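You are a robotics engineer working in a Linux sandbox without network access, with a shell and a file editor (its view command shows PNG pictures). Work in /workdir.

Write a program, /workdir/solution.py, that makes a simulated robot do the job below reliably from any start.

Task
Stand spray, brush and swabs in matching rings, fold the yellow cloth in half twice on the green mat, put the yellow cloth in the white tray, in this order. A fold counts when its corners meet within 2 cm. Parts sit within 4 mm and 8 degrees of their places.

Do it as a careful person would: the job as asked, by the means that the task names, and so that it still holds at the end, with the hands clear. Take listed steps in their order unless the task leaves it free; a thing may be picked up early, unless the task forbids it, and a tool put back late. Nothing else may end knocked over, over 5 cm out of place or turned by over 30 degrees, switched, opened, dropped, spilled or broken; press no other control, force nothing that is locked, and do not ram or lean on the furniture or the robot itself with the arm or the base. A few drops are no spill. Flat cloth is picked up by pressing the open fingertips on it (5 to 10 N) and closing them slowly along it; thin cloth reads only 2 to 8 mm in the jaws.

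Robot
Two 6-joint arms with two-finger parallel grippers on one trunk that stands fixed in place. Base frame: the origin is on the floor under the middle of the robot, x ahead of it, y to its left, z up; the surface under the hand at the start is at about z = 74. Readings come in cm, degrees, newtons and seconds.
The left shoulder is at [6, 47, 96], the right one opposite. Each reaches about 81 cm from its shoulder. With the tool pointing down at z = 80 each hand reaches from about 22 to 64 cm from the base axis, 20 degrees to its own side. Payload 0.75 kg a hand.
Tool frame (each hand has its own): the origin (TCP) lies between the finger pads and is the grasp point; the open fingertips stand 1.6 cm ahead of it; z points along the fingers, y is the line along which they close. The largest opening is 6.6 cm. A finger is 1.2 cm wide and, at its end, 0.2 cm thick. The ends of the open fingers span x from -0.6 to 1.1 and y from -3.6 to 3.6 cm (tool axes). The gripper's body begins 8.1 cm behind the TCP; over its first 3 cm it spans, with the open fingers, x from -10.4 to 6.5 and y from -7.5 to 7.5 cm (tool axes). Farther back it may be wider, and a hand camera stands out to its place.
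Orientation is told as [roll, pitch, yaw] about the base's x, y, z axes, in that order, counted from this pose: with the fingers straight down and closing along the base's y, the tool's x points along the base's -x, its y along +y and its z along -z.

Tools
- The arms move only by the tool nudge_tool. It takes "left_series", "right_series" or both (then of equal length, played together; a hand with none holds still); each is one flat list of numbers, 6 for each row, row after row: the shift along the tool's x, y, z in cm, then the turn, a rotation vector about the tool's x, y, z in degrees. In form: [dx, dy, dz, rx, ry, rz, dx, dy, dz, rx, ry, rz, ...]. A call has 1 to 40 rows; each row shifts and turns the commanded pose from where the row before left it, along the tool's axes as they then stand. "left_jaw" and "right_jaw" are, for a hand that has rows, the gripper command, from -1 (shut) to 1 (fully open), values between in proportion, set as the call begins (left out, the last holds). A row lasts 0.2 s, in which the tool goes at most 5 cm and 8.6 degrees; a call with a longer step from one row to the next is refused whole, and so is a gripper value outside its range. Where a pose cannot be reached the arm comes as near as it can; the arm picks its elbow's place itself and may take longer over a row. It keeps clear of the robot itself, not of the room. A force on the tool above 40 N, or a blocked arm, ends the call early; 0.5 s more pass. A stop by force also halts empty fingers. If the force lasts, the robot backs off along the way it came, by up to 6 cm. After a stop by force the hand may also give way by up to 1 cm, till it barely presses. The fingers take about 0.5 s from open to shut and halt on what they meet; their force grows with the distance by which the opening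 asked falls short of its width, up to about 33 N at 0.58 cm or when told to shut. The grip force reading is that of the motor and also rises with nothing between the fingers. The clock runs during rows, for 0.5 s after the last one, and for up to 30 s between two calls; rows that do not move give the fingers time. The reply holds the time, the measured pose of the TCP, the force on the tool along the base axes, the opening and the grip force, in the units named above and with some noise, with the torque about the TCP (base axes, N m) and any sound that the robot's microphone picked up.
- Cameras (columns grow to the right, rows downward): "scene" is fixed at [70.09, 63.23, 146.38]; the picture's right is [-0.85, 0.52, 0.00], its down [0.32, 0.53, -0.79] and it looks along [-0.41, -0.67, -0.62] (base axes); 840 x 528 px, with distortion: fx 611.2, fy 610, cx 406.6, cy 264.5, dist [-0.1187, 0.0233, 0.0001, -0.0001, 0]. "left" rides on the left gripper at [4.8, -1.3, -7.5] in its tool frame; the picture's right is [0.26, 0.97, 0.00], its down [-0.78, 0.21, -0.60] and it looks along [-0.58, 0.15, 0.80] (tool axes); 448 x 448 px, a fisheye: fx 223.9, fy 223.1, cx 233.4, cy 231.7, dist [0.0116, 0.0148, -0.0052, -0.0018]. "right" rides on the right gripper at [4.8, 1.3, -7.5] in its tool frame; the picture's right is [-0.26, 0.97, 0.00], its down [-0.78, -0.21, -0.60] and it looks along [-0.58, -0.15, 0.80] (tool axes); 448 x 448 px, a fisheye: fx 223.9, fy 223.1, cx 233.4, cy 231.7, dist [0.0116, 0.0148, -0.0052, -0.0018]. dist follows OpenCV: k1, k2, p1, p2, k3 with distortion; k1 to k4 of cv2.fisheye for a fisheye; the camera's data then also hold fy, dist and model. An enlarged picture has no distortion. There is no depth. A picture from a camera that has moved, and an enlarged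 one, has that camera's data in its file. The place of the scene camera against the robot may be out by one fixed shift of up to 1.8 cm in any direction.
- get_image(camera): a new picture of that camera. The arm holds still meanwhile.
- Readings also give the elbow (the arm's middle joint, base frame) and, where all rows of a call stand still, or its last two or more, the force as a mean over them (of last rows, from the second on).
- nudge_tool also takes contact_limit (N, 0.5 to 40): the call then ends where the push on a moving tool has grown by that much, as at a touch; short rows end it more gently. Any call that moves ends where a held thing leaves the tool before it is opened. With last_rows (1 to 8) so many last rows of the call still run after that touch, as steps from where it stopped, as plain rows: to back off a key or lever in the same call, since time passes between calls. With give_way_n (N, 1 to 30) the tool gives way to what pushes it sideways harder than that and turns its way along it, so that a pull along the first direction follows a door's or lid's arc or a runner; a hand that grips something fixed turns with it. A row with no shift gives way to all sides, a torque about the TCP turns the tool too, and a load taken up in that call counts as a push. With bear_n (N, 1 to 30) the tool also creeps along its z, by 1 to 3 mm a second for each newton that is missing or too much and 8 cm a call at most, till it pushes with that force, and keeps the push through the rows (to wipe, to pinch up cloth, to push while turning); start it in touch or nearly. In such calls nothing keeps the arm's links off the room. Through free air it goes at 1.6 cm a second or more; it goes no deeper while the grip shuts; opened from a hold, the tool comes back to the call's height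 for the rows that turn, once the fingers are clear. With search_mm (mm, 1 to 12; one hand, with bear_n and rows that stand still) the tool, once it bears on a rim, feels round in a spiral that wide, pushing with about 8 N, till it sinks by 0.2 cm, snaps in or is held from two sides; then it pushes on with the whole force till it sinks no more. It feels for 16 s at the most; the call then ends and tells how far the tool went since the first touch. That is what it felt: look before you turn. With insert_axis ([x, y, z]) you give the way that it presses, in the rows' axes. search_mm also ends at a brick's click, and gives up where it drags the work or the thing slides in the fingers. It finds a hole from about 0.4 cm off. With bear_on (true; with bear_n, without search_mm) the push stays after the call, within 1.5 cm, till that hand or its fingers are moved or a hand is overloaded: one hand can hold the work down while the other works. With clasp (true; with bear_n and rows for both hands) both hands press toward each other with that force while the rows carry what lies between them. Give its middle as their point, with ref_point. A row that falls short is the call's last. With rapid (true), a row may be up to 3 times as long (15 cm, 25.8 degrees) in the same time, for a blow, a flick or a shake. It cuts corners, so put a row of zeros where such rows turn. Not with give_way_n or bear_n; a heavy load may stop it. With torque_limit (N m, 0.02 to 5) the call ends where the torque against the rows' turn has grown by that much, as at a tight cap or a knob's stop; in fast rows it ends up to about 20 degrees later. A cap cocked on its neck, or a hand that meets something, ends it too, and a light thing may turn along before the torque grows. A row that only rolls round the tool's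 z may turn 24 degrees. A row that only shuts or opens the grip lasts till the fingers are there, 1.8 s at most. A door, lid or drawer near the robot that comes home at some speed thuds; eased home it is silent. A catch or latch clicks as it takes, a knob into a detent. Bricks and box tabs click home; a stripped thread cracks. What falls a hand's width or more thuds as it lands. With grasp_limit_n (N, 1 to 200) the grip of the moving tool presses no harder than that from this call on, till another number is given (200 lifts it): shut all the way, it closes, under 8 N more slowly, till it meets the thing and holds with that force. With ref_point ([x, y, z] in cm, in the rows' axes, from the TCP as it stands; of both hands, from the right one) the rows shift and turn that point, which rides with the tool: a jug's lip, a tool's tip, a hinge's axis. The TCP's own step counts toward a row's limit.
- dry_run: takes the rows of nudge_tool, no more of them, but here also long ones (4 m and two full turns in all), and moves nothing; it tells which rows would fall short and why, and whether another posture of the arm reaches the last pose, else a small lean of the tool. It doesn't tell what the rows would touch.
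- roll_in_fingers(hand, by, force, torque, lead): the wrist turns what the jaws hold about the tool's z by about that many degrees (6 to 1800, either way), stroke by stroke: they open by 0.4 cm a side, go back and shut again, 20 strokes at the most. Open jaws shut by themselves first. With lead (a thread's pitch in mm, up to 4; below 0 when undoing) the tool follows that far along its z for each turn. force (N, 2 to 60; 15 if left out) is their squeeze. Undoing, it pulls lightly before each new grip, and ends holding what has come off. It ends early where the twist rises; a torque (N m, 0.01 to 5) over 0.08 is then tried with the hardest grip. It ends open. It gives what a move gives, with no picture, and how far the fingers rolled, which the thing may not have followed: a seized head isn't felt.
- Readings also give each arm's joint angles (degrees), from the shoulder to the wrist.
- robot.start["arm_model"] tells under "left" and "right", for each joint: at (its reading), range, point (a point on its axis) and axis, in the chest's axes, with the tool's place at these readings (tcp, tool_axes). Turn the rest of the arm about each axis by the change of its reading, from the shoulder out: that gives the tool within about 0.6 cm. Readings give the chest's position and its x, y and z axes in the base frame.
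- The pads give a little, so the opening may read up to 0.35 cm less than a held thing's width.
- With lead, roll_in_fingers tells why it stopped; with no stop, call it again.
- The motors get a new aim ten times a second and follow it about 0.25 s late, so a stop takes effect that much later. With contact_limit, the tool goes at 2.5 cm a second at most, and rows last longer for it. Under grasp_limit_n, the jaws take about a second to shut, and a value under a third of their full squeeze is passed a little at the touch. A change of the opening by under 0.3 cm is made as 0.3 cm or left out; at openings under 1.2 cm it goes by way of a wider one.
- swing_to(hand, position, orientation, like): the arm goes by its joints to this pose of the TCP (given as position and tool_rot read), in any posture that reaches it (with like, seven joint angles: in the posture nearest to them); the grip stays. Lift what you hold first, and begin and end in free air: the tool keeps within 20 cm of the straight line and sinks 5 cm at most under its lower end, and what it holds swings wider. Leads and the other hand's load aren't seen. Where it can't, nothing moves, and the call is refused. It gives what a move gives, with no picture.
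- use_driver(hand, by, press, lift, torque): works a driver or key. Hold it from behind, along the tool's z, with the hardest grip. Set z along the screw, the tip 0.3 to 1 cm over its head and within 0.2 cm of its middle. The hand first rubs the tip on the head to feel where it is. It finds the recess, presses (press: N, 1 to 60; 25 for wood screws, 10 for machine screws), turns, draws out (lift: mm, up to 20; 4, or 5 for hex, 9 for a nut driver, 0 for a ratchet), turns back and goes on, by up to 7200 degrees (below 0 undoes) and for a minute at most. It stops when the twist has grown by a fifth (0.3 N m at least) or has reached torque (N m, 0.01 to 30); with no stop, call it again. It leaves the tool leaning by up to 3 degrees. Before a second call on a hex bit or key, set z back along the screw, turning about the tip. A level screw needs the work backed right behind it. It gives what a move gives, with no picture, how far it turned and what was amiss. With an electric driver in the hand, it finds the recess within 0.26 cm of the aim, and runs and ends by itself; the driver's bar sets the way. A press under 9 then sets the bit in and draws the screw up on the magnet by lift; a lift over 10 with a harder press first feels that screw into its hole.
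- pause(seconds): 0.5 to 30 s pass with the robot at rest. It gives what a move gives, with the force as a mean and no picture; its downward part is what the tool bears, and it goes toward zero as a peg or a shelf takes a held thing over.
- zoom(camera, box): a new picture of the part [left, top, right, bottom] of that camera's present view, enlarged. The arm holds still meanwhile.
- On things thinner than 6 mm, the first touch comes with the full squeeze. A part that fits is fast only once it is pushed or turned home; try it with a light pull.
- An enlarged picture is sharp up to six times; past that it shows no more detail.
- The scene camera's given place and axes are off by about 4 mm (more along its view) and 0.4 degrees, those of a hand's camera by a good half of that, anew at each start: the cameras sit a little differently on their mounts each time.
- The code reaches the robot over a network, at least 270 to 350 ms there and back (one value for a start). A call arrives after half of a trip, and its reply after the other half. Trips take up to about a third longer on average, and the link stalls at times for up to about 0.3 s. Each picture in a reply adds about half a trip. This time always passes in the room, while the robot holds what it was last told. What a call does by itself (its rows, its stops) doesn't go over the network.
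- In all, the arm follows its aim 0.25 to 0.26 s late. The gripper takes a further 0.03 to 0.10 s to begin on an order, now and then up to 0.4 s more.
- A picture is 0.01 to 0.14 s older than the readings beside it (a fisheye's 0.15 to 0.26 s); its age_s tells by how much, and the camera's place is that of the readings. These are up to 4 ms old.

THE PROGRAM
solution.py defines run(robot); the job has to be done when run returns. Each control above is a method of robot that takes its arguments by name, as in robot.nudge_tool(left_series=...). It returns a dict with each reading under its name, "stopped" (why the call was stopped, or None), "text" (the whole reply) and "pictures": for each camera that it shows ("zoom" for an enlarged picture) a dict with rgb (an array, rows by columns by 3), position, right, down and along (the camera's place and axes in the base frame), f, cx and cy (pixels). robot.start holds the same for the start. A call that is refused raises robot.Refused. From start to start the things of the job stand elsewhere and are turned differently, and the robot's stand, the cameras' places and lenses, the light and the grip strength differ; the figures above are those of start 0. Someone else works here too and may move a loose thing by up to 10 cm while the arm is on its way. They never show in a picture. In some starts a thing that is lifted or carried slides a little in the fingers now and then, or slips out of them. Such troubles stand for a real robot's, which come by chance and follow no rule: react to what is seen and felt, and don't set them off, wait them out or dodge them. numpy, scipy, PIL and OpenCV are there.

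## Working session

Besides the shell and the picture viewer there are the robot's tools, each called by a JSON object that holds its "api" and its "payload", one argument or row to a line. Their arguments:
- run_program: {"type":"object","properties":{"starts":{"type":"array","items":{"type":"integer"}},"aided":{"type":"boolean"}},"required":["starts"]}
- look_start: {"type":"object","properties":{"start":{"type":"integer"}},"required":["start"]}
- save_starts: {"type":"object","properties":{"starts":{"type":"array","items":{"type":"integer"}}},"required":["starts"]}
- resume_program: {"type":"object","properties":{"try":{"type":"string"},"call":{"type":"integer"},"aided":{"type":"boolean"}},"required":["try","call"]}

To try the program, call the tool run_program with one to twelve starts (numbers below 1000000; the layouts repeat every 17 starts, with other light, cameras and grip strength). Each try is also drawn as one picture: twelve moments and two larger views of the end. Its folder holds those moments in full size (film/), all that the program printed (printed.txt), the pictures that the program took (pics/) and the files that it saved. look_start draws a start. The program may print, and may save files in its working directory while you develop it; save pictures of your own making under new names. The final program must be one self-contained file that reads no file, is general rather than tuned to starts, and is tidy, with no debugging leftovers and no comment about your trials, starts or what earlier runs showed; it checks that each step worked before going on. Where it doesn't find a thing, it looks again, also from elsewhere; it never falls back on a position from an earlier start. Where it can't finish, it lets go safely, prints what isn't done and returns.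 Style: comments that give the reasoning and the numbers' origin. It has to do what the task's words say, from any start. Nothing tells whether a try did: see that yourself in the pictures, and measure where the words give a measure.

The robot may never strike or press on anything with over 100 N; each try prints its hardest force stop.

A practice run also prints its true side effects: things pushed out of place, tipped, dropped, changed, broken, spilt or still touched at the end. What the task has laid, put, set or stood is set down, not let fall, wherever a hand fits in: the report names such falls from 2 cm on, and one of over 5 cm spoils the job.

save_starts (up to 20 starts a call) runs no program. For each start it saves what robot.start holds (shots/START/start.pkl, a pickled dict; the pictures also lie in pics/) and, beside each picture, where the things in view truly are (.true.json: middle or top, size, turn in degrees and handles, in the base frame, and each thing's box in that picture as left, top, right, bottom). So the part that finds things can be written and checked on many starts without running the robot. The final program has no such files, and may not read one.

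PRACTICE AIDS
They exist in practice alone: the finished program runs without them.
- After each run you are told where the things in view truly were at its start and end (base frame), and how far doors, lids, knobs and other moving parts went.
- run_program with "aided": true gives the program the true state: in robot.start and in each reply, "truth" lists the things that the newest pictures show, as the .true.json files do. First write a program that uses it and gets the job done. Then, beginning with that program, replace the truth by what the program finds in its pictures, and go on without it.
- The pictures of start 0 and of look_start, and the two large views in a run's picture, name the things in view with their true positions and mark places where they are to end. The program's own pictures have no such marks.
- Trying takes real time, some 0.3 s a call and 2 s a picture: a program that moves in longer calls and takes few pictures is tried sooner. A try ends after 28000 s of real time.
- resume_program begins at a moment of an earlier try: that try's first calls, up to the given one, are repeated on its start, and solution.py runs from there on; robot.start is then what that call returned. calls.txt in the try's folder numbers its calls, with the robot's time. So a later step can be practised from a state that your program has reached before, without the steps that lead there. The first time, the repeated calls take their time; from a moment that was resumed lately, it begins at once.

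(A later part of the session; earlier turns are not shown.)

```bash
cd /workdir/src; cat f_items.py z_items.py; cat d_solids.py
```

```text
# ---------------------------------------------------------------- standing an item in its ring

PAD = np.array([0.0, 0.0, 0.6])   # the middle of the pads' flat ends, in the tool frame
SQUEEZE = 25                      # newtons: firm, and under the full 33 that could dent a thin tube


class Stander:
    """Takes one item with the right hand and stands it in its ring."""

    def __init__(self, bench, item):
        self.bench, self.rig, self.hand, self.item = bench, bench.rig, bench.right, item
        self.held = None   # foot and axis in the tool frame

    def run(self):
        for _ in range(5):
            self.find()
            if self.pick() and self.carry() and self.insert() and self.is_home():
                self.bench.filled.append(self.item)
                return
        raise Trouble(f"the {self.item.name} could not be stood in its ring")

    def find(self):
        for views in self.bench.overviews(self.bench.beyond_tray()):
            if self.bench.see_tray(views):
                self.bench.see_items(views)
                if self.item in self.bench.places:
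                    return
        raise Trouble(f"the {self.item.name} or the tray was not found")

    def grip_pose(self, foot, axes):
        return foot + UP * self.item.grip - axes @ PAD, axes

    def plan_grip(self, foot):
        """The axes and opening that leave most room round the upright item.

        The tool leans 25 degrees or more in the plane of its pads: that gives reach, keeps the pads along
        the item, lifts the housing over its top and shows its foot to the camera.
        """
        hand, others, radial = self.hand, self.bench.obstacles(self.item), bearing(foot - self.hand.shoulder)
        best = -np.inf, None, None
        for yaw in radial + np.arange(-70, 71, 7):
            for lean in range(25, 55, 3):
                pose = self.grip_pose(foot, tool_axes(yaw, lean))
                if not (hand.reaches(pose) and hand.reaches(raised(pose, 8))):
                    continue
                for play in (1.1, 0.8, 0.5):
                    opening = 2 * (self.item.radius + play)
                    room = min(clearance(p, opening, others) for p in (pose, backed(pose, 2), backed(pose, 5)))
                    mark = min(room, 1.2) + 0.6 * play - 0.004 * abs(yaw - radial) - 0.015 * lean
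                    if mark > best[0]:
                        best = mark, pose[1], opening
                        P_ = np.round([room, yaw, lean, play], 1)  # dbg
        if best[1] is None:
            raise Trouble(f"the {self.item.name} is out of reach")
        P('plan', self.item.name, P_)  # dbg
        return best[1:]

    def pick(self):
        """Close in on the item with a fresh look before each step, since it may have been moved."""
        hand, rig, item = self.hand, self.rig, self.item
        foot = self.bench.places[item][0]
        axes, opening = self.plan_grip(foot)
        self.bench.travel({hand: backed(self.grip_pose(foot, axes), 9)}, jaws={hand: opening})
        for back, reach in ((3.0, 1.2), (0.0, 0.6), (0.0, 0.6)):
            foot, _, fit = fit_item([rig.look(hand)], item, foot, UP, (0.8, 0.8, 0.4), 0.5, reach)
            P('see', item.name, foot, round(fit, 2), TRUE(NAMES[item.name]))  # dbg
            if fit < GOOD_FIT:
                return self.withdraw(opening)
            pose = backed(self.grip_pose(foot, axes), back)
            if length(pose[0] - hand.pose[0]) > 1:
                rig.move({hand: [pose]}, step=1.5, hold=1)
            elif length(pose[0] - hand.pose[0]) > 0.4:
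                # A short step gets lost in the joints' friction; coming down anew lands within 1 mm.
                rig.move({hand: [backed(pose, 2), pose]}, step=1.0, hold=1)
        self.held = self.in_hand(foot, UP)
        rig.stay([hand], 4, jaws={hand: 0}, grasp_limit_n=SQUEEZE)
        SHOW('gripped', hand)  # dbg
        return self.holding() or self.withdraw(opening)

    def holding(self):
        """The pads give, so the opening reads up to 0.35 cm under the item's width."""
        return -0.5 < self.hand.opening - 2 * self.item.radius < 0.3

    def withdraw(self, opening):
        """Open and back out along the fingers, the way they came. Returns False, for a step that failed."""
        self.rig.stay([self.hand], 4, jaws={self.hand: opening})
        pose = self.hand.pose
        self.rig.move({self.hand: [raised(backed(pose, 2), 1), raised(backed(pose, 8), 2)]}, step=1.2)
        return False

    def in_hand(self, foot, axis):
        point, axes = self.hand.pose
        return (foot - point) @ axes, axis @ axes

    def in_world(self, pose=None):
        point, axes = pose or self.hand.pose
        return point + axes @ self.held[0], axes @ self.held[1]

    def see_held(self):
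        """Measure how the item sits in the fingers now; it may have slid or turned in them."""
        item, (foot, axis) = self.item, self.in_world()
        view = self.rig.look(self.hand)
        grip, hinge = foot + axis * item.grip, self.hand.pose[1][:, 1]
        fits = []
        # It can only slide along itself and turn in the plane of the pads.
        for slid, turned in [(0, 0)] + [(s, t) for s in (0, 1, -1, 2) for t in (0, -10, 10, -20, 20)][1:]:
            axis = turn(hinge * turned) @ self.in_world()[1]
            fits.append(fit_item([view], item, grip - axis * (item.grip + slid), axis, (0.4, 0.4, 0.4), 5.0, 0.8))
            if fits[-1][2] > 0.85:
                break
        foot, axis, _ = max(fits, key=lambda fitted: fitted[2])
        close = self.rig.enlarge(self.hand, view, [foot, foot + axis * item.grip], item.radius + 0.4)
        foot, axis, fit = fit_item([close], item, foot, axis, (0.4, 0.4, 0.4), 5.0, 0.4)
        new = self.in_hand(foot, axis); P('held', item.name, len(fits), round(fit, 2), 'change', new[0] - self.held[0], np.degrees(new[1] - self.held[1]), TRUE(NAMES[item.name]))  # dbg
        if fit > GOOD_FIT:
            self.held = self.in_hand(foot, axis)

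    def upright_pose(self, foot, yaw):
        """The pose, at about that yaw, in which the held item stands upright with its foot at a place."""
        axes = tool_axes(yaw, np.degrees(np.arctan2(-self.held[1][0], -self.held[1][2])))
        axes = turn_between(axes @ self.held[1], UP) @ axes
        return foot - axes @ self.held[0], axes

    def plan_release(self, foot):
        """The yaw that leaves most room to stand the held item at a place, open the fingers and leave."""
        hand, item = self.hand, self.item
        others, radial = self.bench.obstacles(item), bearing(foot - hand.shoulder)
        others = others[length((others - foot)[:, :2]) > item.rim + 0.1]

        def mark(yaw):
            pose = self.upright_pose(foot, yaw)
            if not (hand.reaches(pose) and hand.reaches(raised(pose, 9))):
                return -np.inf
            room = min(clearance(p, 2 * item.radius + 1.4, others) for p in (pose, raised(pose, 3), backed(pose, 3)))
            return min(room, 1.5) - 0.01 * abs(yaw - radial)

        return max(radial + np.arange(-70, 71, 5), key=mark)

    def carry(self):
        """Bring the item over its ring, no higher than the things on the way ask for."""
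        hand, item, ring = self.hand, self.item, self.bench.tray.ring(self.item)
        self.yaw, others = self.plan_release(ring), self.bench.obstacles(item)
        near = cKDTree(others)
        for height in (6.5, 9.0, 10.5, 13.5):   # over the rings, the swabs, the brush and the spray
            start = raised(hand.pose, TABLE + height - self.in_world()[0][2])
            end = self.upright_pose(at_height(ring, TABLE + height), self.yaw)
            way = [blend(start, end, share) for share in np.linspace(0, 1, 15)]
            if all(clearance(pose, hand.opening, others) > 1.5
                   and near.query(item.surface(*self.in_world(pose)))[0].min() > 1.5 for pose in way):
                break
        P('carry', height, round(self.yaw))  # dbg
        self.rig.move({hand: [start, end]}, step=1.8, hold=1)
        return self.holding()

    def see_ring(self, ring):
        """The ring's foot, from a guess that may be 2 cm off; None if it isn't there."""
        def fitted(view, guess, spread, reach):
            view.block(self.item.surface(*self.in_world()), margin=0.01 * view.f[0])
            x, fit = fit_edges([view], lambda x, view: self.item.ring_outline(guess + x, view.eye), spread, reach)
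            P('  ring', guess + x, round(fit, 2))  # dbg
            return guess + x, fit

        view = self.rig.look(self.hand)
        offsets = [np.zeros(3)] + [heading(angle) * r for r in (1, 2) for angle in np.arange(0, 360, 60 / r)]
        for offset in offsets:
            foot, fit = fitted(view, ring + offset, (0.6, 0.6, 0.3), 0.7)
            if fit > 0.65:
                close = self.rig.enlarge(self.hand, view, [foot, foot + UP * RING_HEIGHT], self.item.rim + 0.6)
                foot, fit = fitted(close, foot, (0.3, 0.3, 0.1), 0.4)
                if fit > 0.65:
                    return foot
        return None

    def lower(self, foot, heights, step, **options):
        """Take the upright item's foot through some heights over a place; returns how far it stays above."""
        self.rig.move({self.hand: [self.upright_pose(foot + UP * h, self.yaw) for h in heights]},
                      step=step, hold=1, **options)
        return self.in_world()[0][2] - foot[2] - heights[-1]

    def insert(self):
        """Lower the item into its ring and let go.

        The ring leaves 0.75 mm of play, and the bevel of the item's foot finds it from 2 mm off. The hand's
        camera sees both, so its own error drops out. A foot that lands on the rim stays behind its aim; it
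        is lifted, measured again and tried beside.
        """
        bench, item = self.bench, self.item
        ring = bench.tray.ring(item)
        for offset in [np.zeros(3)] * 2 + [heading(angle) * 0.17 for angle in (0, 180, 90, 270, 45, 225)]:
            if not self.holding():
                return False
            self.see_held()
            ring = self.see_ring(ring)
            if ring is None:
                # The tray has been moved: look from higher up, and go there.
                self.lower(self.in_world()[0], [TABLE + 13.5 - self.in_world()[0][2]], 1.8)
                if bench.see_tray([self.rig.look(self.hand), self.rig.look()]):
                    self.carry()
                ring = bench.tray.ring(item)
                continue
            self.lower(ring + offset, [max(self.in_world()[0][2] - ring[2], RING_HEIGHT + 2), RING_HEIGHT + 1.2], 0.8)
            seen = self.see_ring(ring)
            if seen is None:
                continue
            ring = seen
            behind = self.lower(ring + offset, [RING_HEIGHT + 0.7, RING_HEIGHT - 0.7], 0.25, pressing=True)
            P('ENTER', item.name, offset[:2], self.in_world()[0] - ring, LOG.calls[-1]['right']['F'])  # dbg
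            if behind < 0.45 and self.lower(ring, [1.2], 0.4, pressing=True) < 0.6:
                # If it sits high in the fingers, these stop over the rim and it slides down the last millimetres.
                tips = self.hand.pose[0] + finger_corners(self.hand.opening, 1) @ self.hand.pose[1].T
                lowest = max(RING_HEIGHT + 0.15 + self.in_world()[0][2] - tips[:, 2].min(), -0.2)
                behind = self.lower(ring, [lowest], 0.4, pressing=True)
                P('HOME', self.in_world()[0] - ring, LOG.calls[-1]['right']['F'])  # dbg
                if behind + lowest < 1.2:
                    self.ring = ring
                    self.rig.ease([self.hand])
                    self.withdraw(2 * item.radius + 1.4)
                    return True
            self.lower(ring, [RING_HEIGHT + 2.4], 0.6)
        raise Trouble(f"the {item.name} would not go into its ring")

    def is_home(self):
        """Whether the top of the item's body shows over its ring, seen from 30 degrees above the table."""
        hand, item = self.hand, self.item
        yaw = bearing(self.ring - hand.shoulder)
        self.bench.travel({hand: (at_height(self.ring, TABLE + 12) - heading(yaw) * 14, tool_axes(yaw, 30))},
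                          jaws={hand: FULL_OPENING})
        top = self.ring + UP * (item.body - 0.5) + np.outer([-0.4, 0, 0.4], heading(yaw + 90))
        home = coloured([self.rig.look(hand)], item.colour, top)
        P('RESULT', self.item.name, home, TRUE(NAMES[self.item.name]), TRUE('white tray'))  # dbg
        return home.any()


def run(robot):
    robot = LOG.wrap(robot); LOG.drawing = False
    try:
        bench = Bench(robot)
        bench.survey()
        bench.rig.move({bench.left: [bench.parked(bench.left)]}, step=4.5)
        for item in ITEMS:
            Stander(bench, item).run()
    except Exception as e:
        import traceback; P('TROUBLE', traceback.format_exc()[-900:])
    finally:
        LOG.save()
# ---------------------------------------------------------------- round things and their rings

class Item:
    """A round thing that goes into the ring of its colour. All sizes are measured on the things."""

    def __init__(self, name, colour, radius, body, crown, height, grip, slot):
        self.name, self.colour = name, colour
        self.radius, self.body = radius, body       # the coloured cylinder
        self.crown, self.height = crown, height     # radius and top of the cap, bristles or swab heads
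        self.grip = grip                            # where the fingers take it, from its foot
        self.slot = slot                            # its ring's place, left of the middle ring
        self.bore, self.rim = radius + 0.075, radius + 0.405

    def outline(self, foot, axis, eye):
        """The edges of the coloured cylinder: (colour, points, outward normals)."""
        edge = limb(foot, axis, self.radius, eye)
        bevel = 0.15
        foot_seen = (eye - foot) @ axis < 0
        span = (edge, 360 - edge) if foot_seen else (-edge, edge)
        points, normals = arc(foot + axis * bevel, axis, self.radius - bevel, eye, *span, 18)
        return [(self.colour, *flanks(foot, axis, self.radius, 0.3, self.body - 0.3, eye, 16)),
                (self.colour, points + bevel * normals, normals)]

    def outline_over_ring(self, foot, eye):
        return [(self.colour, *flanks(foot, UP, self.radius, RING_HEIGHT + 0.6, self.body - 0.2, eye, 12))]

    def ring_outline(self, foot, eye, filled=False):
        """The ring against the tray, and its lit top face against its shaded walls."""
        edge, top = limb(foot, UP, self.rim, eye), foot + UP * RING_HEIGHT
        near = [(self.colour, *flanks(foot, UP, self.rim, 0.3, RING_HEIGHT - 0.3, eye, 7)),
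                (self.colour, *arc(foot, UP, self.rim, eye, -edge, edge, 16)),
                ("white", *arc(top, UP, self.rim, eye, -edge, edge, 16))]
        if filled:
            return near + self.outline_over_ring(foot, eye)
        bore, outward = arc(top, UP, self.bore, eye, 0, 350, 36)
        return near + [(self.colour, *arc(top, UP, self.rim, eye, edge, 360 - edge, 16)), ("white", bore, -outward)]

    def surface(self, foot, axis):
        return np.r_[tube(foot, axis, self.radius, 0, self.body), tube(foot, axis, self.crown, self.body, self.height)]


# The grip leaves the fingertips over the ring when the thing is home, and lies over its centre of mass.
ITEMS = (Item("spray", "blue", 1.6, 7.8, 1.0, 11.2, 6.0, 6.6),
         Item("brush", "red", 1.1, 5.3, 0.95, 8.5, 4.9, 0.0),
         Item("swabs", "black", 1.4, 6.7, 1.25, 8.0, 5.2, -6.2))
RING_HEIGHT = 3.0
TRAY_FLOOR = TABLE + 0.4
TRAY_SIZE = np.array([26.0, 20.6])
RINGS_FROM_MIDDLE = 10.1        # along the tray, from its middle to the row of rings
WELL_FROM_MIDDLE = -2.7         # and to the middle of the 19.8 cm square well for the cloth


def limb(foot, axis, radius, eye):
    """The angle, from the side that faces the eye, at which a cylinder turns out of sight."""
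    return np.degrees(np.arccos(min(radius / length(np.cross(eye - foot, axis)), 0.99)))


def spokes(axis, first, angles):
    angles = np.radians(angles)[:, None]
    return np.cos(angles) * first + np.sin(angles) * np.cross(axis, first)


def arc(middle, axis, radius, eye, start, end, count):
    """Points of a circle, with the outward normals of the planes in which the eye sees it there."""
    radial = spokes(axis, across(axis, eye - middle), np.linspace(start, end, count))
    points = middle + radius * radial
    normals = unit(np.cross(np.cross(axis, radial), points - eye))
    return points, normals * np.sign((normals * radial).sum(1))[:, None]


def flanks(foot, axis, radius, low, high, eye, count):
    edge = limb(foot, axis, radius, eye)
    normals = np.repeat(spokes(axis, across(axis, eye - foot), [-edge, edge]), count, 0)
    return foot + radius * normals + np.tile(np.linspace(low, high, count), 2)[:, None] * axis, normals


def tube(foot, axis, radius, low, high):
    radial = spokes(axis, across(axis, np.array([0.48, 0.6, 0.64])), np.arange(0, 360, 30))
    levels = np.linspace(low, high, int((high - low) / 0.7) + 2)
    return (foot + radius * radial + levels[:, None, None] * axis).reshape(-1, 3)


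# Weights on red, green and blue that make the step from a grey ground to each colour about 1, once it is
# divided by the brightness. "white" is for a lit face beside a shaded one.
TINTS = {"blue": np.array([-3.0, 0, 3.0]), "red": np.array([2.2, -2.2, 0]), "black": -np.ones(3), "white": np.ones(3)}


def brightness(colours):
    return colours.sum(-1) + 40   # the 40 keeps the grain of dark pixels down


def tint(colours, colour):
    return -np.log(brightness(colours)) if colour == "black" else colours @ TINTS[colour] / brightness(colours)


def contrast(views, outline):
    """How well an outline that may be 3 mm off parts its colour from the ground: 0 to about 1."""
    total, count = 0.0, 10.0   # an outline that is hardly seen gets no high mark
    for view in views:
        for colour, points, normals in outline(view.eye):
            if colour != "white":
                inside, outside = view.colours(points - 0.35 * normals), view.colours(points + 0.35 * normals)
                step = tint(inside, colour) - tint(outside, colour)
                seen = view.shows(points + 0.35 * normals)
                total += np.clip(step / 0.5, -0.5, 1)[seen].sum()
                count += seen.sum()
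    return total / count


def coloured(views, colour, points):
    """Which points show a colour in some view."""
    found = np.zeros(points.shape[:-1], bool)
    for view in views:
        colours = view.colours(points)
        if colour == "black":   # no hue to go by: it is what is much darker than most of the picture
            match = brightness(colours) < 0.58 * np.median(brightness(view.smooth[view.blocked == 0]))
        else:
            match = tint(colours, colour) > 0.5
        found |= match & view.shows(points)
    return found


def table_grid(middle, half, step):
    steps = np.arange(-half, half + 1e-6, step)
    return at_height(middle, TABLE) + np.stack(np.meshgrid(steps, steps, [0.0]), -1).reshape(-1, 3)


def nearest_edges(view, colour, points, normals, reach):
    """How far along its normal each point's edge lies, whether there is one, and the picture's grain in cm."""
    pixel = length(points - view.eye).mean() / view.f[0]
    half, span = max(1.2 * pixel, reach / 8), max(reach, 2.5 * pixel)
    offsets = np.linspace(-span, span, 25)
    inside, outside = (view.colours(points[:, None] + (offsets + side * half)[:, None] * normals[:, None])
                       for side in (-1, 1))
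    # From afar only a step toward the right colour counts. Close by, any sharp step does: gloss washes
    # the colour out at a cylinder's sides, and a thing in its ring has the same colour on both.
    steps = (inside - outside) @ TINTS[colour] if reach > 0.2 else 2.5 * length(inside - outside)
    steps /= brightness(inside.mean(1))[:, None]
    peak = np.argmax(steps * (1 - 0.35 * (offsets / span) ** 2), 1)
    height = steps[np.arange(len(points)), peak]
    mass = np.clip(steps - 0.6 * height[:, None], 0, None) + 1e-9
    mass *= np.abs(offsets - offsets[peak][:, None]) < 1.5 * half
    return mass @ offsets / mass.sum(1), (height > 0.1) & (peak > 0) & (peak < 24), pixel


def fit_edges(views, outline, spread, reach=1.0):
    """Least squares fit of outline(x, view) to the edges in some views, from x = 0 give or take `spread`.

    Returns x and the share of the visible outline that then lies on an edge.
    """
    x, prior = np.zeros(len(spread)), np.diag(np.array(spread, float) ** -2)
    for limit in np.r_[np.geomspace(reach, 0.15, 5), 0.1, 0.1]:
        slopes, misses, weights, fits = [], [], [], []
        for view in views:
            varied = [outline(x + 1e-3 * step, view) for step in np.eye(len(x))]
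            for part, (colour, points, normals) in enumerate(outline(x, view)):
                miss, found, pixel = nearest_edges(view, colour, points, normals, limit)
                seen = view.shows(points)
                noise = np.hypot(0.8 * pixel, 0.015)
                scale = max(limit / 4, noise)
                slopes.append(np.stack([((other[part][1] - points) * normals).sum(1) / 1e-3 for other in varied], 1))
                misses.append(miss)
                weights.append((found & seen) / (1 + (miss / scale) ** 2) ** 2 / noise ** 2)
                fits.append((found & (np.abs(miss) < 1.5 * scale))[seen])
                LOG.edges(view, points, seen, found & (np.abs(miss) < 1.5 * scale), limit == reach and part == 0 and view is views[0])  # dbg
        slopes, misses, weights, fits = map(np.concatenate, (slopes, misses, weights, fits))
        x = x + np.linalg.solve(slopes.T * weights @ slopes + prior, slopes.T @ (weights * misses) - prior @ x)
    LOG.draw(slopes.T * weights @ slopes + prior)  # dbg
    return x, fits.sum() / max(len(fits), 20)


def fit_item(views, item, foot, axis, spread, lean, reach=1.0):
    """An item's foot and axis near a guess, and how well they fit. It leans about the place of the grip."""
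    first = across(axis, np.array([0.48, 0.6, 0.64]))
    sideways = np.array([first, np.cross(axis, first)])

    def place(x):
        leant = unit(axis + np.radians(x[3:]) @ sideways)
        return foot + x[:3] + item.grip * (axis - leant), leant

    x, fit = fit_edges(views, lambda x, view: item.outline(*place(x), view.eye), [*spread, lean, lean], reach)
    return *place(x), fit


class Tray:
    """The tray, placed by the foot of its middle ring and the bearing from its well to its rings."""

    def __init__(self, foot, yaw, filled):
        self.foot, self.yaw, self.filled = foot, yaw, filled   # filled: the items that stand in it
        self.middle = foot - heading(yaw) * RINGS_FROM_MIDDLE
        self.well = self.middle + heading(yaw) * WELL_FROM_MIDDLE

    def ring(self, item):
        return self.foot + heading(self.yaw + 90) * item.slot

    def holds(self, points, margin=0.0):
        local = (points - self.middle) @ turn(UP * self.yaw)
        return (np.abs(local[..., :2]) < TRAY_SIZE / 2 + margin).all(-1)

    def surface(self):
        return np.concatenate([tube(self.ring(item), UP, item.rim, 2, RING_HEIGHT) for item in ITEMS]
                              + [item.surface(self.ring(item), UP) for item in self.filled])

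    def outline(self, eye):
        return [part for item in ITEMS for part in item.ring_outline(self.ring(item), eye, item in self.filled)]

    def fitted(self, views, reach=0.8):
        def varied(x):
            return Tray(self.foot + x[:3], self.yaw + x[3], self.filled)

        x, fit = fit_edges(views, lambda x, view: varied(x).outline(view.eye), [1.0, 1.0, 0.3, 4.0], reach)
        return varied(x), fit


def find_tray(views, grid, filled):
    """The tray from its blue and its red ring, which nothing else matches as a pair; or None."""
    def best_rings(item):
        feet = grid + UP * (TRAY_FLOOR - TABLE)
        wall = tube(np.zeros(3), UP, (item.bore + item.rim) / 2, RING_HEIGHT, RING_HEIGHT)[:12]
        feet = feet[coloured(views, item.colour, feet + UP * 2.2)]
        feet = feet[coloured(views, item.colour, feet[:, None] + wall).mean(1) > 0.4]
        marks = [contrast(views, lambda eye: item.ring_outline(foot, eye, item in filled)) for foot in feet]
        return feet[np.argsort(marks)[::-1][:25]]

    blue, red = ITEMS[:2]
    reds, blues = best_rings(red), best_rings(blue)
    trays = [Tray(r, bearing(b - r) - 90, filled) for r in reds for b in blues
             if abs(length(b - r) - blue.slot) < 0.4]
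    marks = [contrast(views, tray.outline) for tray in trays]
    P('tray marks', len(reds), len(blues), len(trays), np.max(marks, initial=0))  # dbg
    return trays[np.argmax(marks)] if trays and max(marks) > 0.3 else None


def find_standing(views, item, grid):
    """The best place on the grid for an upright item, and its mark."""
    feet = grid[coloured(views, item.colour, grid + UP * 1.5)]
    feet = feet[coloured(views, item.colour, feet[:, None] + np.outer([0.3, 3.0, item.body - 0.6], UP)).sum(1) >= 2]
    marks = [contrast(views, lambda eye: item.outline(foot, UP, eye)) for foot in feet]
    return (feet[np.argmax(marks)], max(marks)) if marks else (None, 0.0)


# ---------------------------------------------------------------- room for the gripper

# Lower and upper corners in the tool frame: the fingers' rail, the wrist, and the housing and the
# camera that stand out on either side (the camera is taken on both sides of the middle).
GRIPPER_BOXES = np.array([[[-3.2, -7.7, -12.0], [3.2, 7.7, -8.1]], [[-4.0, -4.0, -24.0], [4.0, 4.0, -12.0]],
                          [[-10.8, -2.6, -14.0], [-3.0, 2.6, -8.1]], [[3.0, -2.8, -10.0], [6.5, 2.8, -6.5]]])


def clearance(pose, opening, points):
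    """The least distance from the gripper to some points."""
    local = (points - pose[0]) @ pose[1]
    x, y, z = np.abs(local[:, 0]), np.abs(local[:, 1]) - opening / 2, local[:, 2]
    width = np.clip((TIP - z) / 5.1, 0, 1)   # the wedge of finger_corners
    beyond = np.c_[x - 0.6 - 2.1 * width, np.maximum(-y, y - 0.3 - 2.4 * width), np.maximum(z - TIP, -8.1 - z)]
    boxes = np.maximum(GRIPPER_BOXES[:, :1] - local, local - GRIPPER_BOXES[:, 1:])
    outside = np.concatenate([beyond[None], boxes])
    return (length(np.maximum(outside, 0)) + np.minimum(outside.max(-1), 0)).min()


def backed(pose, distance):
    return pose[0] - distance * pose[1][:, 2], pose[1]


def raised(pose, height):
    return pose[0] + UP * height, pose[1]
```

```bash
cd /workdir; cat src/c_mat.py; ls runs/018_start64 runs/018_start64/film | head -80; cat dev/mont.py dev/rs.py
```

```text
# ---------------------------------------------------------------- the mat as a landmark

def border(view, matches, weights):
    """The border of one colour's area to a fraction of a pixel: pixels, outward normals, colours within and beyond.

    The weights on red, green and blue make a measure that is high on that colour and low on its neighbours.
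    """
    area = matches(cv2.GaussianBlur(view.rgb, (0, 0), 1.0)).astype(np.uint8)
    area = cv2.morphologyEx(area, cv2.MORPH_OPEN, np.ones((3, 3), np.uint8))
    contours = [c[:, 0] for c in cv2.findContours(area, cv2.RETR_LIST, cv2.CHAIN_APPROX_NONE)[0] if len(c) > 30]
    pixels = np.concatenate(contours + [np.zeros((1, 2))])[::2]
    soft = cv2.GaussianBlur(area.astype(np.float32), (0, 0), 2)
    normals = -unit(view.sample(np.dstack([cv2.Sobel(soft, -1, 1, 0), cv2.Sobel(soft, -1, 0, 1)]), pixels))
    steps = np.linspace(-2.5, 3.5, 13)
    profile = view.sample(view.smooth, pixels[:, None] + steps[:, None] * normals[:, None])
    # The edge lies where the measure has fallen half way: the area under its normalised profile.
    chroma = profile @ weights
    high, low = chroma[:, :2].mean(1), chroma[:, -2:].mean(1)
    share = np.clip((chroma - low[:, None]) / np.maximum(high - low, 1)[:, None], 0, 1)
    offset = steps[0] + (share[:, 1:] + share[:, :-1]).sum(1) * (steps[1] - steps[0]) / 2
    keep = (high - low > 0.55 * high) & ((pixels > 5) & (pixels < view.size - 6)).all(1)
    return ((pixels + offset[:, None] * normals)[keep], normals[keep],
            profile[keep, :2].mean(1), profile[keep, -2:].mean(1))


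def mat_border(view):
    """Where the green meets the grey table. A darker neighbour is a finger or an arm in front of the mat."""
    pixels, normals, within, beyond = border(view, is_green, np.array([-1.0, 1.0, 0.0]))
    keep = (beyond.max(1) > 0.7 * within.max(1)) & (hsv(beyond)[1] < 0.25)
    return pixels[keep], normals[keep]


def on_level(view, pixels, normals, z):
    """Border pixels and their normals, laid on a level."""
    points = view.on_level(pixels, z)
    return points, unit(np.cross(UP, view.on_level(pixels + normals[:, ::-1] * [-1, 1], z) - points))


class Mat:
    def __init__(self, middle, yaw):
        self.middle, self.yaw = at_height(middle, MAT_TOP), yaw

    def outline(self):
        steps = np.arange(-MAT_SIZE / 2, MAT_SIZE / 2, 0.1)[:, None]
        normals = [heading(self.yaw + 90 * k) for k in range(4)]
        points = [self.middle + n * MAT_SIZE / 2 + steps * np.cross(UP, n) for n in normals]
        return np.concatenate(points), np.repeat(normals, len(steps), 0)

    def holds(self, points, margin=0.0):
        local = (points - self.middle) @ turn(UP * self.yaw)
        return np.abs(local[..., :2]).max(-1) < MAT_SIZE / 2 + margin


def find_mat(view):
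    """The square of the mat's size on which most of the green border lies, or None."""
    points, normals = on_level(view, *mat_border(view), MAT_TOP)
    near = length(points[:, :2]) < 110   # no farther than the arms could work
    points, normals = points[near], normals[near]
    best, most = None, 60
    for yaw in np.arange(-45, 45, 0.5):
        middle, support = np.zeros(3), []
        for axis in (heading(yaw), heading(yaw + 90)):
            facing = normals @ axis
            votes = (points @ axis - np.sign(facing) * MAT_SIZE / 2)[np.abs(facing) > 0.95]
            if len(votes) < 15:
                break
            # Opposite edges may disagree by 1 cm, as the camera's given height is off by up to 2 cm.
            apart = np.abs(votes[:, None] - votes)
            agree = votes[apart[np.argmax((apart < 1.5).sum(1))] < 1.5]
            middle += axis * agree.mean()
            support.append(np.exp(-(apart / 0.3) ** 2).sum() ** 0.5)
        if len(support) == 2 and sum(support) > most:
            best, most = Mat(middle, yaw), sum(support)
    return best


def register(view, mat, about, spread):
    """The shift and turn (about a point) that lay the mat's border in a view on its known outline.

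    spread: how far the camera may be off, in cm and degrees. Also returns the number of points that fit.
    """
    pixels, normals = mat_border(view)
    rays, outward = view.rays(pixels), view.rays(pixels + normals)
    rays, outward = rays[rays[:, 2] < -0.15], outward[rays[:, 2] < -0.15]
    if len(rays) < 30:
        return np.zeros(3), np.eye(3), 0
    points, lines = mat.outline()
    tree, prior, error = cKDTree(points), np.diag(np.repeat(spread, 3) ** -2.0), np.zeros(6)
    # Each round trusts only points within so many pixels of their line: wide first, then narrow.
    for scale in (25, 15, 10, 6, 4, 2.5, 1.5, 1, 1, 1):
        rotation = turn(error[3:])
        arm = rotation @ (view.eye - about)
        eye, ray, beside = about + arm + error[:3], rays @ rotation.T, outward @ rotation.T
        slant = np.maximum(-ray[:, 2], 0.03)
        apart, nearest = tree.query(eye + ray * ((eye[2] - MAT_TOP) / slant)[:, None])
        sight, normal = points[nearest] - eye, lines[nearest]
        # The miss is the ray's angle to the plane through the eye and the outline's tangent.
        plane = unit(np.cross(np.cross(UP, normal), sight))
        plane *= np.sign((plane * normal).sum(1))[:, None]
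        distance = length(sight)[:, None]
        miss = (plane * ray).sum(1) * view.f[0]
        slopes = view.f[0] * np.c_[plane / distance, np.radians(np.cross(ray, plane) + np.cross(arm, plane) / distance)]
        same_side = (unit(beside - ray) * plane).sum(1) > 0.7
        close = apart < 3 * scale * distance[:, 0] / view.f[0] / slant + 0.1
        weights = same_side * close / (1 + (miss / scale) ** 2) ** 2
        weighted = slopes.T * weights / (2 * scale) ** 2
        error -= np.linalg.solve(weighted @ slopes + prior, weighted @ miss + prior @ error)
    return error[:3], turn(error[3:]), int((weights > 0.25).sum())


runs/018_start64:
calls.txt
dbg_008_map.png
dbg_020_map.png
dbg_059_open1_left.png
dbg_061_open1_right.png
dbg_083_FOLD1_left.png
dbg_085_FOLD1_right.png
dbg_089_map.png
dbg_132_open2_left.png
dbg_134_open2_right.png
dbg_166_map.png
dbg_168_FOLD2_right.png
film
film.png
keep_059_open1_left.pkl
keep_061_open1_right.pkl
keep_083_FOLD1_left.pkl
keep_085_FOLD1_right.pkl
keep_132_open2_left.pkl
keep_134_open2_right.pkl
keep_168_FOLD2_right.pkl
log.pkl
out.txt
pics
printed.txt
solution.py

runs/018_start64/film:
00_0s.png
01_15s.png
02_45s.png
03_71s.png
04_98s.png
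05_124s.png
06_165s.png
07_191s.png
08_249s.png
09_266s.png
10_322s.png
11_348s.png
import sys
from PIL import Image, ImageDraw
def mont(files,out,cols=3,h=None):
    ims=[Image.open(f).convert('RGB') for f in files]
    if h: ims=[m.resize((int(m.width*h/m.height),h),Image.LANCZOS) for m in ims]
    w=max(m.width for m in ims); H=max(m.height for m in ims)
    rows=(len(ims)+cols-1)//cols
    W=Image.new('RGB',(w*cols,H*rows))
    for i,(m,f) in enumerate(zip(ims,files)):
        ImageDraw.Draw(m).text((3,3),'/'.join(f.split('/')[-3:]).replace('/pics',''),fill=(255,0,255))
        W.paste(m,((i%cols)*w,(i//cols)*H))
    W.save(out)
if __name__=='__main__':
    mont(sys.argv[4:],sys.argv[1],int(sys.argv[2]),int(sys.argv[3]) or None)
import sys,glob,re
# rs.py run 'regex' [width]: matching lines of each try
def runs(n): return sorted(glob.glob(f'/workdir/runs/{int(n):03d}_*'),key=lambda r:int(re.findall(r'start(\d+)',r)[0]))
if __name__=='__main__':
  W=int(sys.argv[3]) if len(sys.argv)>3 else 150
  for n in sys.argv[1].split(','):
    for r in runs(n):
        print('==',r.split('/')[-1])
        for l in open(r+'/out.txt'):
            if re.search(sys.argv[2],l):
                l=re.sub(r'^#(\d+) t=\d+ ',r'\1 ',l.rstrip()); l=re.sub(r'\[\[.*?\]\]','',l) if len(sys.argv)<5 else l; l=re.sub(r'array|np.float64','',l); l=re.sub(r'\s+',' ',l).replace('[ ','[').replace(' ]',']')
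                print(' ',l[:W])
```

```bash
cd /workdir; python3 dev/mont.py /tmp/m.png 4 400 runs/018_start{24,64}/dbg_*_{open2_left,open2_right,FOLD2_right}.png runs/018_start24/dbg_*{hang,TRAY_right}.png; python3 dev/mont.py /tmp/m2.png 2 200 runs/018_start{105,128,141,153}/dbg_*_test.png
```

```text
(no output)
```

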